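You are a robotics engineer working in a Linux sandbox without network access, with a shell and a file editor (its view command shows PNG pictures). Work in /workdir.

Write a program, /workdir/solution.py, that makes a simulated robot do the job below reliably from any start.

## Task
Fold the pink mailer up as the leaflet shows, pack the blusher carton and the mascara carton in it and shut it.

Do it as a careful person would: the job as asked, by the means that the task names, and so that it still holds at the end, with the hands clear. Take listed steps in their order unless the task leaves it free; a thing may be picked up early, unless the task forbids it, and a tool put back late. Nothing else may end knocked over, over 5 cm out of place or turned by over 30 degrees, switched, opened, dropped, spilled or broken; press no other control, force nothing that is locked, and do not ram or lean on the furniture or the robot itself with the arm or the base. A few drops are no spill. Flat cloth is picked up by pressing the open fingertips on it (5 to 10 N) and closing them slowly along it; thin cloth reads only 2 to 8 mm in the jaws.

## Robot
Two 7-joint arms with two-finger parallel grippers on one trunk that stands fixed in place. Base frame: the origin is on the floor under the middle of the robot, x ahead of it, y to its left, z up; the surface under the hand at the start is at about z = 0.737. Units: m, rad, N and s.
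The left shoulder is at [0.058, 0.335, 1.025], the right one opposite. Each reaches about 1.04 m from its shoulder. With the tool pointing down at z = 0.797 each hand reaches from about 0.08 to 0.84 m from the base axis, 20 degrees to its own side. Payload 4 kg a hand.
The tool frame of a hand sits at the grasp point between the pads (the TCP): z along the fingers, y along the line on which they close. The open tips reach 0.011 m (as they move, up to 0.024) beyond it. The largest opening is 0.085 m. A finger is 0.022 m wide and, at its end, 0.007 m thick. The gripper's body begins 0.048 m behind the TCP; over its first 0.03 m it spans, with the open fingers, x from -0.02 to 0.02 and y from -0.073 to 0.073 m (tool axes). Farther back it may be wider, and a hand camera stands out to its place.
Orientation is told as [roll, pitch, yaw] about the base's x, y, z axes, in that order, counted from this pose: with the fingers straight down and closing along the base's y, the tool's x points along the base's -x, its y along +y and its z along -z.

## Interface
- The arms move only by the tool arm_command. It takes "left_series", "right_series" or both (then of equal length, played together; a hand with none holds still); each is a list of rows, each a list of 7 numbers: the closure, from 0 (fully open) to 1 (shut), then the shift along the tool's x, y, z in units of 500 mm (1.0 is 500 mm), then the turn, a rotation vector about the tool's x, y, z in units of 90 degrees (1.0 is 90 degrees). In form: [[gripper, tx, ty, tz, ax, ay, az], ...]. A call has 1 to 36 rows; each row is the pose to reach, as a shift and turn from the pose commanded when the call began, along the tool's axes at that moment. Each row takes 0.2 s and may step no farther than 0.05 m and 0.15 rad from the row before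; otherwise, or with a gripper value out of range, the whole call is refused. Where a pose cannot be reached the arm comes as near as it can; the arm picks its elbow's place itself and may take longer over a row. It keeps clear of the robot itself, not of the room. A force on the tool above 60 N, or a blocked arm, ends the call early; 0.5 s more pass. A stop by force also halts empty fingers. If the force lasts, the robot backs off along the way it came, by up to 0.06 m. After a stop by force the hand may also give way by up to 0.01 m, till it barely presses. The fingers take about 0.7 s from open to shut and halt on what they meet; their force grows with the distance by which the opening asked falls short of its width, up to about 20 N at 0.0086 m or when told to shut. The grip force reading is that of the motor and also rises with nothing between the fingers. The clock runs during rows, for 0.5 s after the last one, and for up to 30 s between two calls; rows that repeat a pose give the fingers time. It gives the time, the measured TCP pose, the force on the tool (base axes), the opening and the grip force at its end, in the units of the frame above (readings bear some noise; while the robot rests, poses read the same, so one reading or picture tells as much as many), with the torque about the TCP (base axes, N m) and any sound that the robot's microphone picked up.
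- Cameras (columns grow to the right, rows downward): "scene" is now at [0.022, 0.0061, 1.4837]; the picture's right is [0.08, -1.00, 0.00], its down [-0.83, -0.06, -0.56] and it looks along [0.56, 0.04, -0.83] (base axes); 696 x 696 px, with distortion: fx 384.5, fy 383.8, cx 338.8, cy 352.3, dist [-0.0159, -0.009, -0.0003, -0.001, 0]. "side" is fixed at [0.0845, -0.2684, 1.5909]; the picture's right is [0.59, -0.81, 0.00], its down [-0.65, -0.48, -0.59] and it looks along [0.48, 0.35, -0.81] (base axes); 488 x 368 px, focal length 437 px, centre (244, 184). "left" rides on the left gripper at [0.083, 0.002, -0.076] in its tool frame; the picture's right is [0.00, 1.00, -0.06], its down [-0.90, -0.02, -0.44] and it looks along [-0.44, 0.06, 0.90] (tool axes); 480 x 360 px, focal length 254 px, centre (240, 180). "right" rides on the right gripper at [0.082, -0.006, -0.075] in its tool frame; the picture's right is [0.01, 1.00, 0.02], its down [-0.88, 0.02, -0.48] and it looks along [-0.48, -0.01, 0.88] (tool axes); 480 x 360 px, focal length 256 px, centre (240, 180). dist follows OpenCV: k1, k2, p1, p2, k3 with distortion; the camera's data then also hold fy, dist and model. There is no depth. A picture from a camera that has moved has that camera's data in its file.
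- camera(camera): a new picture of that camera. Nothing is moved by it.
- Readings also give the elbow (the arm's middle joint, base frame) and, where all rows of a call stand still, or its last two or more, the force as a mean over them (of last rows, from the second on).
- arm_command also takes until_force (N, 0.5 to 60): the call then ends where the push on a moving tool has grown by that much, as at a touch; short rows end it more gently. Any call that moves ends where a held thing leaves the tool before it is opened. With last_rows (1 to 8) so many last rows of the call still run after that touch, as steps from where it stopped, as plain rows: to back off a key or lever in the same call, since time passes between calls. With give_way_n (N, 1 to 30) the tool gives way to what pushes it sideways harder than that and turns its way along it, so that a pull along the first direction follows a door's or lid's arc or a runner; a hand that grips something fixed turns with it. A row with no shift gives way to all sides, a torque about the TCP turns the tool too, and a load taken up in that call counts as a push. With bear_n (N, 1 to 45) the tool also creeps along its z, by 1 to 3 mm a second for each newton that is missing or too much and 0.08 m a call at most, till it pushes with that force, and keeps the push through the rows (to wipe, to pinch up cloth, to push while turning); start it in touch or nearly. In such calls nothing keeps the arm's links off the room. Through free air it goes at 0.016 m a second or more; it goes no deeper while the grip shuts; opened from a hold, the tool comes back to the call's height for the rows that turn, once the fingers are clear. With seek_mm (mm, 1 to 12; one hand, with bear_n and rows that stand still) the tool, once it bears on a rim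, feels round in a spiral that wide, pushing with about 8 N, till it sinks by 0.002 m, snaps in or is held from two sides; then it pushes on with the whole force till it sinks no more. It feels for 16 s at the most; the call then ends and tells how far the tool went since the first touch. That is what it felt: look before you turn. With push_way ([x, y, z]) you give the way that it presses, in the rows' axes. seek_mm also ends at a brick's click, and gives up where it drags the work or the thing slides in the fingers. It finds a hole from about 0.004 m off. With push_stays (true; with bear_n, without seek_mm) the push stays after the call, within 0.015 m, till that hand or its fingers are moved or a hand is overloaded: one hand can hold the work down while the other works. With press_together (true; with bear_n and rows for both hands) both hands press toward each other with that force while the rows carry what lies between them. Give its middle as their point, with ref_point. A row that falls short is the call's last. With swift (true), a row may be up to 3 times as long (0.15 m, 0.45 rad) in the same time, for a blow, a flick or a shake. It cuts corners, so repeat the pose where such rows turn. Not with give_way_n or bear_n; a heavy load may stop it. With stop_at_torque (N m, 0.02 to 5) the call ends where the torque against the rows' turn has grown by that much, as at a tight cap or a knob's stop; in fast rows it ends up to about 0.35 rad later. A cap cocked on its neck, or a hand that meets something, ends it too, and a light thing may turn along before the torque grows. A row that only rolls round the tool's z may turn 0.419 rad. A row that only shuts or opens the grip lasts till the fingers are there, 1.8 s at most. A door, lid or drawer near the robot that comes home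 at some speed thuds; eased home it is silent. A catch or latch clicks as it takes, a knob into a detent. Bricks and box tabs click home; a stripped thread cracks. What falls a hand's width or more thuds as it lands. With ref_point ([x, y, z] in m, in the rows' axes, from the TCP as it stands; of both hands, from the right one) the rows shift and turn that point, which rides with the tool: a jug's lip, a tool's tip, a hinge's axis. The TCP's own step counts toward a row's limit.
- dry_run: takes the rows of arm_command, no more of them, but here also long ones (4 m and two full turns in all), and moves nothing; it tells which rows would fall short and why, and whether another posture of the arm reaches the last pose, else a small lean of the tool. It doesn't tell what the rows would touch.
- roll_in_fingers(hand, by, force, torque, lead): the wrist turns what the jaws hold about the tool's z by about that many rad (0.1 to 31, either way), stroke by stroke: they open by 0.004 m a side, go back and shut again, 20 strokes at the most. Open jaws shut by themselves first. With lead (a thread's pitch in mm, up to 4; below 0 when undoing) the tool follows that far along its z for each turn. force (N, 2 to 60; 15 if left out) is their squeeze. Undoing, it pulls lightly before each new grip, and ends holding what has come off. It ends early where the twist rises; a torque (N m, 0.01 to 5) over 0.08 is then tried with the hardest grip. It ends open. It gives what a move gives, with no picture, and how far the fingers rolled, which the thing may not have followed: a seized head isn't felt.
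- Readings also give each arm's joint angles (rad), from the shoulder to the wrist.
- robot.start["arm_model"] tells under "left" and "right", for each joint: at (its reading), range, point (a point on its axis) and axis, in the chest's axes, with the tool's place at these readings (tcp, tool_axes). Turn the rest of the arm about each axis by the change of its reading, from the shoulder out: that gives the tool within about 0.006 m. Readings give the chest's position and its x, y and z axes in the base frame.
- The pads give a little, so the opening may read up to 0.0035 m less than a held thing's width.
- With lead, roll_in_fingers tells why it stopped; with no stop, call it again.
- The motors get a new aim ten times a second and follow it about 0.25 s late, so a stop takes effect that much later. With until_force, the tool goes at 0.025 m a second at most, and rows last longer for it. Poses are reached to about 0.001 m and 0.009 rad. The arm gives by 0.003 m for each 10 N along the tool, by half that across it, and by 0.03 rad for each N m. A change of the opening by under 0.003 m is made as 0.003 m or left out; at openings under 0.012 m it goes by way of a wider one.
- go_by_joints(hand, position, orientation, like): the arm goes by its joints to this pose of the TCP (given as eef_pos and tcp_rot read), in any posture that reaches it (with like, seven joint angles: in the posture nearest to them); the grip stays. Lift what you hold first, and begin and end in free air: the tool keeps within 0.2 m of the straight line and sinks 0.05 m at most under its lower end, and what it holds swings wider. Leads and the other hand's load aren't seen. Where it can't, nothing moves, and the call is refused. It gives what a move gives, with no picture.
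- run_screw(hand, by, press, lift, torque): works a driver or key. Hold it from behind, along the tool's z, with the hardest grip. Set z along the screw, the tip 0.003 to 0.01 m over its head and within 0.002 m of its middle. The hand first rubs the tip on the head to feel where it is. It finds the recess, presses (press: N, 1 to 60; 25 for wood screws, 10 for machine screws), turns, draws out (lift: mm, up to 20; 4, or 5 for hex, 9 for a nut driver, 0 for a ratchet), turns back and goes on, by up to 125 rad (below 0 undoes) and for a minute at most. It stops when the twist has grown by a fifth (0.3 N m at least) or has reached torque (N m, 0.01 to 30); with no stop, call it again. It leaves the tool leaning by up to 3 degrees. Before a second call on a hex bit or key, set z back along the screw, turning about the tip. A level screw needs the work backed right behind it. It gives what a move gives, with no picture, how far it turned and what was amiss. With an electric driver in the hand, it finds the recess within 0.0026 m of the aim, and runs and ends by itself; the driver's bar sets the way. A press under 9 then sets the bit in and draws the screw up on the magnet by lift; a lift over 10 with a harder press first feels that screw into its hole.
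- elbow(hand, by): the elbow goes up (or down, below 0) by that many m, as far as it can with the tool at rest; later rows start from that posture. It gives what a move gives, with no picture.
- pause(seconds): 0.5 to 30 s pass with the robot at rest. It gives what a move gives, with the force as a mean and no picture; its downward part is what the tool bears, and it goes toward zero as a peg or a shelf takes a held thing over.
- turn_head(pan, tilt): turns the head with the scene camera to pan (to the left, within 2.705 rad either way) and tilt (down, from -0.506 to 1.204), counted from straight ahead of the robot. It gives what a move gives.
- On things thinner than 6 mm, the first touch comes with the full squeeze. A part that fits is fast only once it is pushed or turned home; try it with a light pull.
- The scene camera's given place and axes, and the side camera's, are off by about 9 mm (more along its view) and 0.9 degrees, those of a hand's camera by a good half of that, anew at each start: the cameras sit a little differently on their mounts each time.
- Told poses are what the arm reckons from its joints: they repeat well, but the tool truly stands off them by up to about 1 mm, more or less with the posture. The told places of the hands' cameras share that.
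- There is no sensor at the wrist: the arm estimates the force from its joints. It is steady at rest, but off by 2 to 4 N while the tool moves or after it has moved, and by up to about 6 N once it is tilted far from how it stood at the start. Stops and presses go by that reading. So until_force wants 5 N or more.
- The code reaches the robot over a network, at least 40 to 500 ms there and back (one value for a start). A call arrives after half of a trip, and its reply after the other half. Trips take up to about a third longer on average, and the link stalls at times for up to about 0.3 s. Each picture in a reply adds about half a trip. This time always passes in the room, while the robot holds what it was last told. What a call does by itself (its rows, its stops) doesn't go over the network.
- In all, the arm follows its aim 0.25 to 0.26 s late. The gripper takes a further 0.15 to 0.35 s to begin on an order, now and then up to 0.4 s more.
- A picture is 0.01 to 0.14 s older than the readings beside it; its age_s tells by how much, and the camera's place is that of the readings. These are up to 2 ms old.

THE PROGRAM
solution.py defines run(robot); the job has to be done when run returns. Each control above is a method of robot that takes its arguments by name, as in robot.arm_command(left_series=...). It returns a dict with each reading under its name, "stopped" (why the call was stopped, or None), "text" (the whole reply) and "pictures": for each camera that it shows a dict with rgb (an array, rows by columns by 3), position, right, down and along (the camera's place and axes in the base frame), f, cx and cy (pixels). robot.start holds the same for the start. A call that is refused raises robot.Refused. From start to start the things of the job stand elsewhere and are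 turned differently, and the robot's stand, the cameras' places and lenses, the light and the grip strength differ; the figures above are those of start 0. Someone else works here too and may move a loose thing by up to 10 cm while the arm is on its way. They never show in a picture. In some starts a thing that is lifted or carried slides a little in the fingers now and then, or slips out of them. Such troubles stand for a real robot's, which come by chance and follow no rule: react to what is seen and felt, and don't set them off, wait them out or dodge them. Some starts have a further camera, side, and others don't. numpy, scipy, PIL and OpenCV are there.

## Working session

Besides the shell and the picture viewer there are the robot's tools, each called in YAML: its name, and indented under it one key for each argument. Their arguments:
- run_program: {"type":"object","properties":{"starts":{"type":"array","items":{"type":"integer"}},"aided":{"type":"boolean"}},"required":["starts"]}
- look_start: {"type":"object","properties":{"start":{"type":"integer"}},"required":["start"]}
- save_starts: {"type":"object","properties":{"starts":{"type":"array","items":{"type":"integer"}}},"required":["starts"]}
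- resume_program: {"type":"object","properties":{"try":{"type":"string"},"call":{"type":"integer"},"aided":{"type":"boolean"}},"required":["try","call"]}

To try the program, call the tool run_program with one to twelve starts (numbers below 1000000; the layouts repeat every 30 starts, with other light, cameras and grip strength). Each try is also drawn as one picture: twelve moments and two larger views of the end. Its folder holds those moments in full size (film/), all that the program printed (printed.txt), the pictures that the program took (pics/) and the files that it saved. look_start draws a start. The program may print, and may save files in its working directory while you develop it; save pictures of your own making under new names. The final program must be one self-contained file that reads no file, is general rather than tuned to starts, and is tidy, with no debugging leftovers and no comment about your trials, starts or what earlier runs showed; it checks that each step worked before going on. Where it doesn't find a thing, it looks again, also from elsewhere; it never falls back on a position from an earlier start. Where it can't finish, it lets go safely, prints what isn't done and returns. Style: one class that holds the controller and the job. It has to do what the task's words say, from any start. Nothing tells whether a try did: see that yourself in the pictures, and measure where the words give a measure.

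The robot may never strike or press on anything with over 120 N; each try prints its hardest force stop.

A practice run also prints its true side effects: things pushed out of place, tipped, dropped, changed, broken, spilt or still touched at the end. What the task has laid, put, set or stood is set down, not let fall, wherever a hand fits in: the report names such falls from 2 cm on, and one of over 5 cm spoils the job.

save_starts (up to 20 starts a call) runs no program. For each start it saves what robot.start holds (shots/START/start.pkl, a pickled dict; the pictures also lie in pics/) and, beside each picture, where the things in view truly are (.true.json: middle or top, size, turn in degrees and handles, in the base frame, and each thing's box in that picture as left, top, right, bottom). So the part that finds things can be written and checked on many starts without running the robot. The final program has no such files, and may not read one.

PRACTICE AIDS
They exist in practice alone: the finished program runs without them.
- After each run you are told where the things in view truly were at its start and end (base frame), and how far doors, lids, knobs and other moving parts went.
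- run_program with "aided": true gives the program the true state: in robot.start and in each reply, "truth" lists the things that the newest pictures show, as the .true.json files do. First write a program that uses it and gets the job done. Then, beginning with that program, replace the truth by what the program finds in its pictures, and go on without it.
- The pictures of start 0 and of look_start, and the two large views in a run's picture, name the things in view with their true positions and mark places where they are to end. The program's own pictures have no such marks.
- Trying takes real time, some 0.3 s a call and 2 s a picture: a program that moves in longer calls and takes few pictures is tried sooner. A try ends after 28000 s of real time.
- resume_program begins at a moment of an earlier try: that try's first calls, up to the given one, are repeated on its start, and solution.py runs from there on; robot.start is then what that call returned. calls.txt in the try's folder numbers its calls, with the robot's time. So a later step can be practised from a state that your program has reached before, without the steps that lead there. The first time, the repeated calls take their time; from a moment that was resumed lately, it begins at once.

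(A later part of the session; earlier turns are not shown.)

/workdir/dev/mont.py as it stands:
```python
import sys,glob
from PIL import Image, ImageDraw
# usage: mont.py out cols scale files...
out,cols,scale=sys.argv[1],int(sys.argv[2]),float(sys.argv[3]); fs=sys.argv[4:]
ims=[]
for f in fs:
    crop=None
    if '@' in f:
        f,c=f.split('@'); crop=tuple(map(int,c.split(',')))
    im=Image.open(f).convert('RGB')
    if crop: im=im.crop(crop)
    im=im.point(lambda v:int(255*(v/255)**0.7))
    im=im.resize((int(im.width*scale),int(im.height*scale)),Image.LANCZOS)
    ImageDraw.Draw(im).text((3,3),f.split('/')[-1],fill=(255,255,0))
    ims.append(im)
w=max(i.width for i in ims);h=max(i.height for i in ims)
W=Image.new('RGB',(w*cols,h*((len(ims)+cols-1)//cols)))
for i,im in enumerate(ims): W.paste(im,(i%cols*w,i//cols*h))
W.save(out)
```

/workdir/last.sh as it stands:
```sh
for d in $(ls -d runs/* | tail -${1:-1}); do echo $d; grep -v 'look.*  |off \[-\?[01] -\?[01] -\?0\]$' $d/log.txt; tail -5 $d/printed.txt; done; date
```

run_program:
  starts: [2,8,13,16]
  aided: true

```text
start 2: the program ran to its end; ended at 400 s after 177 calls; force stops 0; side effects: none; picture: runs/034_start2/film.png
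truly, at the start (base frame, m): pink mailer middle [0.543, 0.098, 0.737], turned -121.0 degrees; blusher carton middle [0.704, -0.27, 0.744], turned -108.0 degrees; pink mailer inside top [0.546, 0.096, 0.738], turned -121.0 degrees; mascara carton middle [0.751, 0.316, 0.744], turned 76.0 degrees; pink mailer left front ear middle [0.528, 0.232, 0.737], turned to -0.0 degrees (shut 90.0, open 0.0); pink mailer front wall middle [0.472, 0.14, 0.737], turned to 0.0 degrees (shut 90.0, open 0.0); soap dispenser middle [0.559, -0.408, 0.818], turned 14.0 degrees; pink mailer left outer wall middle [0.604, 0.201, 0.737], turned to -0.0 degrees (shut 90.0, open 0.0); pink mailer left wall top middle [0.622, 0.231, 0.737], turned to -0.0 degrees (shut 90.0, open 0.0); pink mailer left inner wall middle [0.639, 0.26, 0.737], turned to -0.0 degrees (shut 90.0, open 0.0); pink mailer right front ear middle [0.418, 0.047, 0.737], turned to -0.0 degrees (shut 90.0, open 0.0); pink mailer left back ear middle [0.668, 0.149, 0.737], turned to 0.0 degrees (shut 90.0, open 0.0); pink mailer back wall middle [0.614, 0.055, 0.737], turned to -0.0 degrees (shut 90.0, open 0.0); pink mailer right outer wall middle [0.481, -0.005, 0.737], turned to -0.0 degrees (shut 90.0, open 0.0)
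truly, at the end (base frame, m): pink mailer middle [0.532, 0.064, 0.737], turned -94.0 degrees; blusher carton middle [0.704, -0.27, 0.744], turned -108.0 degrees; pink mailer inside top [0.536, 0.064, 0.738], turned -94.0 degrees; mascara carton middle [0.751, 0.316, 0.744], turned 76.0 degrees; pink mailer right lid wing middle [0.601, -0.041, 0.844], turned to 0.0 degrees (shut 90.0, open 0.0); pink mailer left lid wing middle [0.615, 0.158, 0.844], turned to 0.2 degrees (shut 90.0, open 0.0); pink mailer tuck flap middle [0.644, 0.056, 0.913], turned to -0.0 degrees (shut 90.0, open 0.0); pink mailer left wall top middle [0.538, 0.149, 0.8], turned to 93.5 degrees (shut 90.0, open 0.0); pink mailer lid middle [0.608, 0.058, 0.844], turned to -26.7 degrees (shut 90.0, open 0.0); pink mailer left outer wall middle [0.539, 0.152, 0.768], turned to 89.6 degrees (shut 90.0, open 0.0); pink mailer left inner wall middle [0.538, 0.145, 0.769], turned to 85.9 degrees (shut 90.0, open 0.0); pink mailer left front ear middle [0.509, 0.151, 0.767], turned to 89.4 degrees (shut 90.0, open 0.0); pink mailer left back ear middle [0.568, 0.147, 0.767], turned to 89.4 degrees (shut 90.0, open 0.0); pink mailer right wall top middle [0.526, -0.021, 0.8], turned to 87.4 degrees (shut 90.0, open 0.0); pink mailer right back ear middle [0.556, -0.023, 0.767], turned to 89.4 degrees (shut 90.0, open 0.0); pink mailer right outer wall middle [0.526, -0.025, 0.768], turned to 89.5 degrees (shut 90.0, open 0.0)
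truly, parts that move: pink mailer left front ear turns from 90 (shut) to 0 (open) degrees: -0 at the start, -27.9 to 149.3 on the way, 89.4 at the end; pink mailer front wall turns from 90 (shut) to 0 (open) degrees: 0 at the start, 0 to 147.1 on the way, 88.6 at the end; pink mailer left outer wall turns from 90 (shut) to 0 (open) degrees: -0 at the start, -0 to 90.4 on the way, 89.6 at the end; pink mailer left wall top turns from 90 (shut) to 0 (open) degrees: -0 at the start, -0 to 98.2 on the way, 93.5 at the end; pink mailer left inner wall turns from 90 (shut) to 0 (open) degrees: -0 at the start, -0 to 110 on the way, 85.9 at the end; pink mailer right front ear turns from 90 (shut) to 0 (open) degrees: -0 at the start, -27.9 to 146.8 on the way, 89.4 at the end; pink mailer left back ear turns from 90 (shut) to 0 (open) degrees: 0 at the start, -41.4 to 147.7 on the way, 89.4 at the end; pink mailer back wall turns from 90 (shut) to 0 (open) degrees: -0 at the start, -0 to 150.1 on the way, 88.5 at the end

start 8: the program ran to its end; ended at 500 s after 249 calls; force stops 0; side effects: the hand isn't clear of order blusher; picture: runs/034_start8/film.png
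truly, at the start (base frame, m): pink mailer middle [0.331, -0.046, 0.737], turned -87.0 degrees; blusher carton middle [0.517, -0.373, 0.744], turned -76.0 degrees; pink mailer inside top [0.335, -0.046, 0.739], turned -87.0 degrees; mascara carton middle [0.483, 0.328, 0.745], turned 33.0 degrees; pink mailer right lid wing middle [0.5, -0.138, 0.737], turned to 0.0 degrees (shut 90.0, open 0.0); pink mailer right back ear middle [0.418, -0.15, 0.737], turned to 0.0 degrees (shut 90.0, open 0.0); pink mailer right inner wall middle [0.34, -0.235, 0.737], turned to -0.0 degrees (shut 90.0, open 0.0); pink mailer right wall top middle [0.339, -0.201, 0.737], turned to -0.0 degrees (shut 90.0, open 0.0); pink mailer right outer wall middle [0.337, -0.166, 0.737], turned to -0.0 degrees (shut 90.0, open 0.0); pink mailer left back ear middle [0.407, 0.065, 0.737], turned to 0.0 degrees (shut 90.0, open 0.0); pink mailer left lid wing middle [0.49, 0.062, 0.737], turned to 0.0 degrees (shut 90.0, open 0.0); pink mailer lid middle [0.495, -0.038, 0.737], turned to -0.0 degrees (shut 90.0, open 0.0); pink mailer back wall middle [0.414, -0.042, 0.737], turned to -0.0 degrees (shut 90.0, open 0.0); pink mailer left wall top middle [0.324, 0.108, 0.737], turned to -0.0 degrees (shut 90.0, open 0.0); pink mailer left inner wall middle [0.322, 0.142, 0.737], turned to -0.0 degrees (shut 90.0, open 0.0); pink mailer left outer wall middle [0.325, 0.074, 0.737], turned to -0.0 degrees (shut 90.0, open 0.0)
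truly, at the end (base frame, m): pink mailer middle [0.401, -0.042, 0.737], turned -92.0 degrees; blusher carton middle [0.471, -0.331, 0.744], turned -27.0 degrees; pink mailer inside top [0.405, -0.042, 0.739], turned -92.0 degrees; mascara carton middle [0.433, -0.043, 0.748], turned 88.0 degrees; pink mailer left lid wing middle [0.467, 0.032, 0.854], turned to 91.4 degrees (shut 90.0, open 0.0); pink mailer right back ear middle [0.428, -0.128, 0.767], turned to 89.4 degrees (shut 90.0, open 0.0); pink mailer right outer wall middle [0.399, -0.131, 0.769], turned to 89.6 degrees (shut 90.0, open 0.0); pink mailer left wall top middle [0.404, 0.043, 0.8], turned to 93.2 degrees (shut 90.0, open 0.0); pink mailer right wall top middle [0.399, -0.127, 0.8], turned to 94.2 degrees (shut 90.0, open 0.0); pink mailer right inner wall middle [0.399, -0.124, 0.769], turned to 85.1 degrees (shut 90.0, open 0.0); pink mailer right front ear middle [0.369, -0.126, 0.767], turned to 89.4 degrees (shut 90.0, open 0.0); pink mailer right lid wing middle [0.462, -0.12, 0.854], turned to 92.1 degrees (shut 90.0, open 0.0); pink mailer left outer wall middle [0.404, 0.046, 0.769], turned to 89.6 degrees (shut 90.0, open 0.0); pink mailer left inner wall middle [0.404, 0.039, 0.769], turned to 86.1 degrees (shut 90.0, open 0.0); pink mailer left front ear middle [0.375, 0.044, 0.767], turned to 89.4 degrees (shut 90.0, open 0.0); pink mailer left back ear middle [0.433, 0.042, 0.767], turned to 89.4 degrees (shut 90.0, open 0.0)
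truly, parts that move: pink mailer right lid wing turns from 90 (shut) to 0 (open) degrees: 0 at the start, -2.2 to 159.4 on the way, 92.1 at the end; pink mailer right back ear turns from 90 (shut) to 0 (open) degrees: 0 at the start, -54.2 to 149.2 on the way, 89.4 at the end; pink mailer right inner wall turns from 90 (shut) to 0 (open) degrees: -0 at the start, -0 to 110.1 on the way, 85.1 at the end; pink mailer right wall top turns from 90 (shut) to 0 (open) degrees: -0 at the start, -0 to 98.2 on the way, 94.2 at the end; pink mailer right outer wall turns from 90 (shut) to 0 (open) degrees: -0 at the start, -0 to 90.4 on the way, 89.6 at the end; pink mailer left back ear turns from 90 (shut) to 0 (open) degrees: 0 at the start, -54.2 to 150.5 on the way, 89.4 at the end; pink mailer left lid wing turns from 90 (shut) to 0 (open) degrees: 0 at the start, 0 to 158.3 on the way, 91.4 at the end; pink mailer lid turns from 90 (shut) to 0 (open) degrees: -0 at the start, -63.9 to 6 on the way, -36.1 at the end

start 13: the program ran to its end; ended at 230 s after 108 calls; force stops 0; side effects: mailer is still touched; mailer left side is still touched; picture: runs/034_start13/film.png
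truly, at the start (base frame, m): pink mailer middle [0.393, -0.061, 0.741], turned -108.0 degrees; blusher carton middle [0.636, -0.257, 0.748], turned -94.0 degrees; pink mailer inside top [0.397, -0.062, 0.742], turned -108.0 degrees; mascara carton middle [0.591, 0.303, 0.748], turned 84.0 degrees; pink mailer right lid wing middle [0.518, -0.206, 0.741], turned to 0.0 degrees (shut 90.0, open 0.0); pink mailer left inner wall middle [0.451, 0.119, 0.741], turned to -0.0 degrees (shut 90.0, open 0.0); pink mailer left wall top middle [0.441, 0.087, 0.741], turned to -0.0 degrees (shut 90.0, open 0.0); pink mailer right back ear middle [0.437, -0.188, 0.741], turned to 0.0 degrees (shut 90.0, open 0.0); pink mailer left outer wall middle [0.43, 0.054, 0.741], turned to -0.0 degrees (shut 90.0, open 0.0); pink mailer left back ear middle [0.504, 0.017, 0.741], turned to 0.0 degrees (shut 90.0, open 0.0); pink mailer tuck flap middle [0.623, -0.135, 0.741], turned to -0.0 degrees (shut 90.0, open 0.0); pink mailer lid middle [0.549, -0.111, 0.741], turned to -0.0 degrees (shut 90.0, open 0.0); pink mailer right inner wall middle [0.335, -0.24, 0.741], turned to -0.0 degrees (shut 90.0, open 0.0); pink mailer left lid wing middle [0.58, -0.016, 0.741], turned to 0.0 degrees (shut 90.0, open 0.0); pink mailer right wall top middle [0.345, -0.208, 0.741], turned to -0.0 degrees (shut 90.0, open 0.0); pink mailer left front ear middle [0.348, 0.067, 0.741], turned to -0.0 degrees (shut 90.0, open 0.0)
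truly, at the end (base frame, m): pink mailer middle [0.394, -0.046, 0.741], turned -95.0 degrees; blusher carton middle [0.636, -0.257, 0.748], turned -94.0 degrees; pink mailer inside top [0.398, -0.046, 0.742], turned -95.0 degrees; mascara carton middle [0.591, 0.303, 0.748], turned 84.0 degrees; pink mailer left back ear middle [0.431, 0.038, 0.772], turned to 85.4 degrees (shut 90.0, open 0.0); pink mailer left outer wall middle [0.404, 0.074, 0.741], turned to -0.0 degrees (shut 90.0, open 0.0); pink mailer left wall top middle [0.407, 0.108, 0.741], turned to 0.2 degrees (shut 90.0, open 0.0); pink mailer right back ear middle [0.417, -0.136, 0.772], turned to 84.1 degrees (shut 90.0, open 0.0); pink mailer right outer wall middle [0.384, -0.166, 0.741], turned to -0.0 degrees (shut 90.0, open 0.0); pink mailer right front ear middle [0.303, -0.146, 0.741], turned to 0.0 degrees (shut 90.0, open 0.0); pink mailer left front ear middle [0.322, 0.068, 0.741], turned to 0.0 degrees (shut 90.0, open 0.0); pink mailer right wall top middle [0.381, -0.2, 0.741], turned to 0.1 degrees (shut 90.0, open 0.0); pink mailer left inner wall middle [0.41, 0.142, 0.741], turned to -0.0 degrees (shut 90.0, open 0.0); pink mailer back wall middle [0.447, -0.051, 0.773], turned to 87.3 degrees (shut 90.0, open 0.0); pink mailer front wall middle [0.311, -0.039, 0.741], turned to 0.1 degrees (shut 90.0, open 0.0); pink mailer left lid wing middle [0.482, 0.047, 0.846], turned to 0.0 degrees (shut 90.0, open 0.0)
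truly, parts that move: pink mailer right lid wing turns from 90 (shut) to 0 (open) degrees: 0 at the start, -1.6 to 3.1 on the way, 0.4 at the end; pink mailer left inner wall turns from 90 (shut) to 0 (open) degrees: -0 at the start, -0 to -0 on the way, -0 at the end; pink mailer left wall top turns from 90 (shut) to 0 (open) degrees: -0 at the start, -0 to 0.2 on the way, 0.2 at the end; pink mailer right back ear turns from 90 (shut) to 0 (open) degrees: 0 at the start, -47.4 to 148.2 on the way, 84.1 at the end; pink mailer left outer wall turns from 90 (shut) to 0 (open) degrees: -0 at the start, -0 to 0.1 on the way, -0 at the end; pink mailer left back ear turns from 90 (shut) to 0 (open) degrees: 0 at the start, -47.4 to 150.2 on the way, 85.4 at the end; pink mailer tuck flap turns from 90 (shut) to 0 (open) degrees: -0 at the start, -0 to -0 on the way, 0 at the end; pink mailer lid turns from 90 (shut) to 0 (open) degrees: -0 at the start, -61.5 to 5.9 on the way, -28.9 at the end

start 16: the program ran to its end; ended at 608 s after 270 calls; force stops 0; side effects: none; picture: runs/034_start16/film.png
truly, at the start (base frame, m): pink mailer middle [0.38, 0.098, 0.735], turned -59.0 degrees; blusher carton middle [0.58, -0.208, 0.743], turned -86.0 degrees; pink mailer inside top [0.383, 0.1, 0.737], turned -59.0 degrees; mascara carton middle [0.554, 0.386, 0.743], turned -63.0 degrees; pink mailer right inner wall middle [0.478, -0.064, 0.735], turned to -0.0 degrees (shut 90.0, open 0.0); pink mailer right wall top middle [0.46, -0.035, 0.735], turned to -0.0 degrees (shut 90.0, open 0.0); pink mailer right outer wall middle [0.442, -0.005, 0.735], turned to -0.0 degrees (shut 90.0, open 0.0); pink mailer right back ear middle [0.505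, 0.048, 0.735], turned to 0.0 degrees (shut 90.0, open 0.0); pink mailer right front ear middle [0.366, -0.037, 0.735], turned to -0.0 degrees (shut 90.0, open 0.0); pink mailer left lid wing middle [0.469, 0.268, 0.735], turned to 0.0 degrees (shut 90.0, open 0.0); pink mailer right lid wing middle [0.572, 0.097, 0.735], turned to 0.0 degrees (shut 90.0, open 0.0); pink mailer tuck flap middle [0.587, 0.223, 0.735], turned to -0.0 degrees (shut 90.0, open 0.0); pink mailer lid middle [0.521, 0.183, 0.735], turned to -0.0 degrees (shut 90.0, open 0.0); pink mailer left back ear middle [0.394, 0.232, 0.735], turned to 0.0 degrees (shut 90.0, open 0.0); pink mailer back wall middle [0.451, 0.141, 0.735], turned to -0.0 degrees (shut 90.0, open 0.0); pink mailer front wall middle [0.309, 0.055, 0.735], turned to 0.0 degrees (shut 90.0, open 0.0)
truly, at the end (base frame, m): pink mailer middle [0.382, 0.058, 0.735], turned -81.0 degrees; blusher carton middle [0.374, 0.057, 0.746], turned -81.0 degrees; pink mailer inside top [0.386, 0.059, 0.737], turned -81.0 degrees; mascara carton middle [0.415, 0.063, 0.746], turned -81.0 degrees; pink mailer left wall top middle [0.368, 0.142, 0.798], turned to 94.1 degrees (shut 90.0, open 0.0); pink mailer right wall top middle [0.395, -0.026, 0.798], turned to 94.7 degrees (shut 90.0, open 0.0); pink mailer left outer wall middle [0.368, 0.146, 0.767], turned to 89.6 degrees (shut 90.0, open 0.0); pink mailer left back ear middle [0.396, 0.147, 0.765], turned to 89.5 degrees (shut 90.0, open 0.0); pink mailer right outer wall middle [0.396, -0.029, 0.767], turned to 89.6 degrees (shut 90.0, open 0.0); pink mailer left lid wing middle [0.371, 0.133, 0.773], turned to 92.7 degrees (shut 90.0, open 0.0); pink mailer right lid wing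 middle [0.396, -0.016, 0.773], turned to 92.6 degrees (shut 90.0, open 0.0); pink mailer left inner wall middle [0.369, 0.139, 0.767], turned to 85.2 degrees (shut 90.0, open 0.0); pink mailer right front ear middle [0.367, -0.03, 0.766], turned to 89.4 degrees (shut 90.0, open 0.0); pink mailer right inner wall middle [0.395, -0.022, 0.767], turned to 84.6 degrees (shut 90.0, open 0.0); pink mailer right back ear middle [0.423, -0.021, 0.765], turned to 89.5 degrees (shut 90.0, open 0.0); pink mailer left front ear middle [0.339, 0.138, 0.766], turned to 89.4 degrees (shut 90.0, open 0.0)
truly, parts that move: pink mailer right inner wall turns from 90 (shut) to 0 (open) degrees: -0 at the start, -0 to 110.7 on the way, 84.6 at the end; pink mailer right wall top turns from 90 (shut) to 0 (open) degrees: -0 at the start, -0 to 97.9 on the way, 94.7 at the end; pink mailer right outer wall turns from 90 (shut) to 0 (open) degrees: -0 at the start, -0 to 90.5 on the way, 89.6 at the end; pink mailer right back ear turns from 90 (shut) to 0 (open) degrees: 0 at the start, -54.2 to 147.7 on the way, 89.5 at the end; pink mailer right front ear turns from 90 (shut) to 0 (open) degrees: -0 at the start, -45.2 to 153.2 on the way, 89.4 at the end; pink mailer left lid wing turns from 90 (shut) to 0 (open) degrees: 0 at the start, -1.1 to 159.8 on the way, 92.7 at the end; pink mailer right lid wing turns from 90 (shut) to 0 (open) degrees: 0 at the start, 0 to 159.5 on the way, 92.6 at the end; pink mailer tuck flap turns from 90 (shut) to 0 (open) degrees: -0 at the start, -0 to 114.4 on the way, 88.1 at the end
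```

```bash
cd /workdir && sh last.sh 4
```

```text
runs/034_start13
#10 t10 look view0  |off [0 0 -18]
#14 t13 look view1  |off [0 0 -18]
#18 t17 look view2  |off [0 0 -18]
#23 t24 pressed L[-5 121 3] g0.0/12 f[-2 3 18] R[-6 120 3] g0.0/12 f[-1 3 16]  |off [0 0 0]
#25 t27 slid L[-8 121 4] g0.0/12 f[8 -2 9] R[-3 118 3] g0.0/12 f[-7 1 15]  |off [1 -4 -4]
dz -0.3358552451027208
#30 t31 look slide  |off [1 -4 -4]
#49 t89 look back B=87 LID=-28 lBE=-26 rBE=-26 |off [0 0 0]
#66 t139 look front B=84 |off [1 0 -1]
#82 t173 look ears1 B=81 rBE=84 |off [0 0 0]
#98 t209 look ears2 lBE=85 |off [0 0 0]
#105 t225 sq B=87 |off [1 0 0]
FAILED square an ear is not folded in
#107 t230 at L[12 93 3] g85.0/1 f[-3 1 24] R[-27 85 35] g0.0/18 f[-0 -1 2]  |off [1 0 0]
runs/034_start16
#10 t25 look view0  |off [0 0 31]
#14 t30 look view1  |off [0 0 31]
#18 t35 look view2  |off [0 0 31]
#23 t44 pressed L[-4 122 2] g0.0/30 f[1 2 19] R[-6 120 2] g0.0/30 f[-4 0 14]  |off [0 0 0]
#25 t48 slid L[-4 119 3] g0.0/30 f[-5 5 17] R[-7 121 3] g0.0/30 f[7 -4 11]  |off [3 4 5]
dz -0.6861824309479516
#30 t52 look slide  |off [3 4 4]
#49 t112 look back B=88 LID=-27 lBE=-30 rBE=-30 |off [-1 1 1]
#54 t120 pressed L[-5 121 3] g0.0/30 f[-1 4 20] R[-6 121 3] g0.0/30 f[-2 2 20]  |off [0 0 0]
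#56 t123 slid L[-3 121 3] g0.0/30 f[-5 2 15] R[-4 120 3] g0.0/30 f[-6 1 14]  |off [-1 0 1]
#61 t126 look out  |off [-1 0 1]
#78 t180 look front F=90 B=84 lFE=-24 rFE=-24 |off [2 -1 2]
#94 t215 look ears1 F=82 lFE=86 lBE=84 |off [-1 0 0]
#110 t252 look ears2 rFE=87 rBE=84 |off [0 0 0]
#117 t268 sq B=89 |off [0 1 0]
#122 t279 sq F=91 |off [1 1 0]
#137 t314 raised rBE=89 rO=85 rT=45 rI=28 |off [1 0 0]
   ! 144 ['heard: click']
#149 t339 look side1 rO=90 rT=94 rI=85 |off [0 -1 0]
#161 t373 raised lFE=89 lBE=89 lO=86 lT=45 lI=21 |off [0 1 0]
   ! 168 ['heard: click']
#174 t400 look side2 lO=90 lT=94 lI=85 |off [0 0 0]
#188 t433 look wing1 LID=-30 lW=93 |off [0 1 0]
#202 t465 look wing2 rW=93 |off [0 -1 0]
#218 t500 look flap LID=-34 T=48 |off [0 1 0]
#225 t516 picked L[176 323 7] g23.6/9 f[1 -1 3]  |off [0 0 0]
#226 t522 carried L[1 1 80] g23.6/9 f[2 -2 1]  |off [0 0 0]
#227 t525 down L[-0 2 10] g23.6/9 f[2 -1 6]  |off [0 0 0]
 mascara[0 0 13]y-90t0 blusher[171 -273 10]y-89t0
#236 t541 look mascara  |off [2 0 0]
 mascara[32 -1 13]y-90t0 blusher[169 -273 10]y-89t0
#247 t557 picked R[168 273 4] g64.1/6 f[1 0 3]  |off [0 0 0]
#248 t563 carried R[-8 1 80] g64.1/6 f[1 -1 2]  |off [0 0 0]
#249 t567 down R[-9 1 8] g64.1/6 f[-0 0 2]  |off [0 0 0]
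 mascara[32 -1 13]y-90t0 blusher[-8 -1 13]y-90t0
#270 t606 look tuck LID=92 T=88 |off [-15 2 6]
 mascara[33 -0 13]y-90t0 blusher[-8 0 13]y-90t0 clicks 2
runs/034_start2
#10 t24 look view0  |off [0 0 -31]
#14 t29 look view1  |off [0 0 -31]
#18 t33 look view2  |off [0 0 -31]
#23 t41 pressed L[-5 122 3] g0.0/21 f[-3 0 11] R[-3 119 3] g0.0/21 f[-2 3 11]  |off [0 0 0]
#25 t45 slid L[-8 118 3] g0.0/25 f[4 2 8] R[-5 121 3] g0.0/21 f[1 -4 6]  |off [6 14 -12]
dz -0.2855341149609103
#30 t49 look slide  |off [6 14 -12]
#49 t108 look back B=86 LID=-25 lBE=-22 rBE=-22 |off [-1 1 0]
#54 t115 pressed L[-4 121 3] g0.0/21 f[-4 1 14] R[-3 120 3] g0.0/21 f[-2 3 11]  |off [0 0 0]
#56 t118 slid L[-8 120 3] g0.0/21 f[5 1 8] R[-3 119 3] g0.0/21 f[-3 -3 7]  |off [0 -1 -6]
#61 t122 look out  |off [0 -1 -6]
#78 t173 look front F=88 B=82 lFE=-13 rFE=-13 |off [4 -1 2]
#94 t210 look ears1 F=82 B=78 lFE=84 lBE=85 |off [1 0 0]
#110 t248 look ears2 B=74 rFE=84 rBE=87 |off [0 0 0]
#117 t264 sq B=86 |off [0 0 0]
#122 t273 sq F=88 |off [0 0 0]
#137 t308 raised rO=82 rT=45 rI=39 |off [1 1 0]
   ! 144 ['heard: click']
#149 t332 look side1 F=86 rFE=89 rBE=89 rO=90 rT=88 rI=91 |off [1 0 0]
#161 t366 raised F=88 lFE=89 lBE=89 lO=84 lT=45 lI=27 |off [2 -2 0]
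   ! 168 ['heard: click']
#174 t394 look side2 lO=90 lT=94 lI=86 |off [1 1 0]
   ! 175 ['right hand out of reach, approached as far as the arm can: row 14 (row 14: joint 4, 6 at its end (1 is at the ']
FAILED wing1 ply = getattr(self.robot, control)(**arguments)
           ~~~~~~~~~~~~^^
Refused: row 1 steps farther than a row can; nothing moved

#175 t399 at L[-0 189 189] g0.0/24 f[0 1 0] R[123 150 211] g50.3/0 f[0 2 -1]  |off [0 0 0]
runs/034_start8
#10 t10 look view0  |off [0 0 3]
#14 t14 look view1  |off [0 0 3]
#18 t17 look view2  |off [0 0 3]
#23 t24 pressed L[-5 121 2] g0.0/27 f[-2 3 17] R[-6 119 2] g0.0/27 f[-1 1 16]  |off [0 0 0]
#25 t27 slid L[-5 120 3] g0.0/27 f[-9 -1 15] R[-5 119 3] g0.0/27 f[5 0 12]  |off [1 -1 0]
dz -1.28580071218812
#49 t86 look back B=88 LID=-29 lBE=-30 rBE=-30 |off [-1 0 0]
#54 t92 pressed L[-5 121 3] g0.0/28 f[-1 4 18] R[-7 118 3] g0.0/27 f[-3 3 22]  |off [0 0 0]
#56 t96 slid L[-3 119 3] g0.0/27 f[-6 2 12] R[-3 119 3] g0.0/26 f[-5 -2 13]  |off [-1 -1 0]
#61 t100 look out  |off [-2 -1 0]
#78 t149 look front F=90 B=85 lFE=-24 rFE=-24 |off [2 1 -2]
#94 t182 look ears1 F=83 B=80 rFE=87 rBE=86 |off [0 0 0]
#110 t217 look ears2 lFE=84 lBE=85 |off [0 0 0]
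#117 t231 sq B=89 |off [1 0 0]
#122 t240 sq F=91 |off [1 0 0]
#137 t273 raised F=88 lBE=89 lO=84 lT=45 lI=28 |off [1 0 0]
   ! 144 ['heard: click']
#149 t296 look side1 lFE=89 lO=90 lT=94 lI=85 |off [1 1 0]
#161 t326 raised rBE=89 rO=83 rT=42 rI=28 |off [0 1 0]
   ! 168 ['heard: click']
#174 t353 look side2 rO=90 rT=94 rI=85 |off [-1 1 0]
#188 t384 look wing1 LID=-32 rW=92 |off [1 0 0]
#202 t414 look wing2 lW=92 |off [0 0 0]
#218 t446 look flap LID=-36 T=47 |off [1 0 0]
#225 t457 picked L[74 374 6] g23.5/9 f[-0 2 -1]  |off [0 0 0]
#226 t463 carried L[0 1 79] g23.5/9 f[0 0 -1]  |off [0 0 0]
#227 t466 down L[0 2 9] g23.5/8 f[-1 2 2]  |off [0 0 0]
 mascara[0 0 13]y90t0 blusher[130 -327 9]y-74t0
#236 t481 look mascara  |off [3 0 0]
 mascara[32 0 13]y90t0 blusher[127 -327 9]y-74t0
#247 t497 picked R[126 326 5] g71.6/6 f[-0 1 1]  |off [0 0 0]
   ! 248 ['stopped in row 11 (right hand): the held thing left the tool; the commanded pose is now the measured one']
FAILED blusher the blusher slipped out of the fingers
#248 t500 at L[0 191 190] g0.0/29 f[1 -1 -3] R[54 265 20] g69.3/0 f[-1 -0 0]  |off [0 0 0]
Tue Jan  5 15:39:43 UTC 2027
```

```bash
cd /workdir && for s in 13 8 16 2; do grep -h ' front' runs/034_start$s/trace.txt | cut -c1-150 | sed -n 4,9p; echo; done; grep -h ' tuck' runs/034_start16/trace.txt | cut -c1-150;  grep -h ' blusher' runs/034_start8/trace.txt | cut -d' ' -f1,11-19; cd runs/034_start13/pics; python ../../../dev/mont.py ../../../v/a.png 3 1.2 $(ls 06[0-9]*png | tail -3 | sed 's/scene.png/scene.png@200,240,680,600/')
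```

```text
#55 t100 front L[-79 32 15] g85.0/0 f[1 -0 2] R[26 32 4] g0.0/18 f[-2 3 27]  |off [0 0 0]
#56 t102 front L[-80 31 1] g85.0/0 f[-27 -1 11] R[26 32 4] g0.0/18 f[-1 3 26]  |off [0 0 0]
#57 t104 front L[-81 31 7] g85.0/0 f[-21 -1 4] R[26 31 4] g0.0/18 f[-1 3 26]  |off [0 0 0]
#58 t106 front L[-26 23 59] g85.0/0 f[1 0 -0] R[28 32 5] g0.0/18 f[-0 6 28] B=84 |off [2 0 -1]
#59 t109 front L[-26 17 48] g20.4/0 f[2 -1 1] R[28 31 5] g0.0/18 f[-0 5 28]  |off [2 0 -1]
#60 t112 front L[4 26 26] g20.4/0 f[1 -1 0] R[28 31 5] g0.0/18 f[-0 5 27]  |off [2 0 -1]

#67 t110 front L[-80 31 15] g85.0/0 f[-0 0 -0] R[26 30 5] g0.0/26 f[-0 7 27]  |off [1 0 0]
#68 t112 front L[-72 31 2] g85.0/0 f[-10 3 5] R[26 30 5] g0.0/26 f[-0 7 27]  |off [1 0 0]
#69 t113 front L[-70 31 10] g85.0/1 f[-7 2 3] R[27 30 4] g0.0/26 f[0 5 26] F=8 |off [2 1 0]
#70 t116 front L[-31 24 59] g85.0/0 f[-8 4 1] R[28 30 4] g0.0/26 f[2 4 25] F=67 |off [3 1 -1]
#71 t119 front L[-29 18 47] g20.8/1 f[-4 4 0] R[28 30 4] g0.0/26 f[2 4 25] F=106 |off [3 2 -1]
#72 t121 front L[-0 24 34] g21.2/3 f[-6 4 18] R[29 30 4] g0.0/26 f[3 3 24] F=145 lFE=-20 rFE=-20 |off [4 2 -2]

#67 t139 front L[27 33 4] g0.0/32 f[-3 6 29] R[-82 32 15] g85.0/0 f[1 -0 2]  |off [0 0 0]
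#68 t141 front L[27 33 4] g0.0/32 f[-3 6 28] R[-72 31 2] g85.0/1 f[-9 1 6]  |off [0 -1 0]
#69 t143 front L[28 33 4] g0.0/32 f[-2 5 28] R[-70 30 10] g85.0/0 f[-7 -0 3] F=7 |off [1 -1 0]
#70 t146 front L[29 33 4] g0.0/32 f[-1 4 27] R[-32 24 59] g85.0/0 f[-4 2 2] F=67 |off [2 -1 1]
#71 t149 front L[29 33 4] g0.0/32 f[-1 4 27] R[-30 18 48] g20.9/2 f[-4 1 4] F=104 |off [3 -1 1]
#72 t151 front L[29 32 4] g0.0/31 f[-1 4 27] R[-1 23 35] g21.2/3 f[-5 -1 20] F=144 lFE=-18 rFE=-18 |off [3 -2 2]

#67 t134 front L[28 33 4] g0.0/25 f[-4 5 19] R[-78 30 17] g85.0/0 f[-1 1 0]  |off [0 0 0]
#68 t136 front L[30 34 4] g0.0/25 f[-2 5 18] R[-69 30 3] g85.0/0 f[-9 2 2]  |off [2 0 1]
#69 t138 front L[31 34 4] g0.0/25 f[-2 5 19] R[-67 29 10] g85.0/0 f[-7 2 1] F=8 |off [4 -1 1]
#70 t140 front L[32 33 4] g0.0/25 f[-0 4 18] R[-28 22 61] g85.0/1 f[-4 -0 2] F=68 |off [5 -2 2]
#71 t143 front L[32 33 4] g0.0/25 f[-1 4 18] R[-26 17 50] g20.1/1 f[-3 1 2] F=106 |off [5 -2 2]
#72 t146 front L[32 33 4] g0.0/25 f[0 4 18] R[3 22 37] g20.4/3 f[-8 2 14] F=143 lFE=-16 rFE=-16 |off [5 -2 2]

#258 t578 tuck L[0 191 190] g0.0/31 f[2 -0 -1] R[-26 98 68] g29.5/0 f[3 -1 2]  |off [0 0 0]
#259 t579 tuck L[-0 191 190] g0.0/31 f[2 -1 -1] R[-26 98 56] g31.7/8 f[-2 8 34]  |off [0 0 0]
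#260 t584 tuck L[157 -8 188] g61.9/0 f[2 -0 2] R[-26 97 56] g31.7/8 f[-2 8 34]  |off [0 0 0]
#261 t590 tuck L[-10 -7 76] g62.5/1 f[1 -1 3] R[-26 97 56] g31.7/8 f[-2 8 34] LID=64 T=114 |off [0 0 0]
#262 t592 tuck L[-54 -6 79] g63.5/7 f[11 1 10] R[-26 96 56] g31.7/9 f[-2 6 32] LID=77 T=100 rW=102 |off [-8 3 5]
#263 t594 tuck L[-63 -7 73] g61.9/0 f[2 0 2] R[-1 191 189] g0.0/30 f[2 1 -1] LID=84 T=95 rW=93 |off [-15 2 6]
#264 t596 tuck L[-60 -7 63] g63.2/4 f[4 -1 12] R[-1 190 189] g0.0/30 f[2 1 -1] LID=92 T=88 |off [-15 2 6]
#265 t602 tuck L[-60 -7 63] g63.2/4 f[4 -1 12] R[-1 190 189] g0.0/29 f[2 1 -1]  |off [-15 2 6]
#266 t603 tuck L[-62 -7 79] g61.9/0 f[2 -1 0] R[-1 190 189] g0.0/30 f[2 0 -1]  |off [-15 2 6]
#267 t606 tuck L[1 192 190] g0.0/29 f[1 -1 -0] R[-1 190 189] g0.0/29 f[2 1 -1]  |off [-15 2 6]
#241 R[126 326 58] g84.8/0 f[-0 -0 2]  |off
#243 R[126 326 33] g84.8/0 f[-1 -1 1]  |off
#244 R[126 326 9] g84.8/0 f[-0 1 0]  |off
#245 R[126 326 5] g74.8/0 f[-0 1 0]  |off
#246 R[126 326 4] g72.0/0 f[-0 1 0]  |off
#247 R[126 326 5] g71.6/6 f[-0 1 1]  |off
#248 R[54 265 20] g69.3/0 f[-1 -0 0]  |off
```

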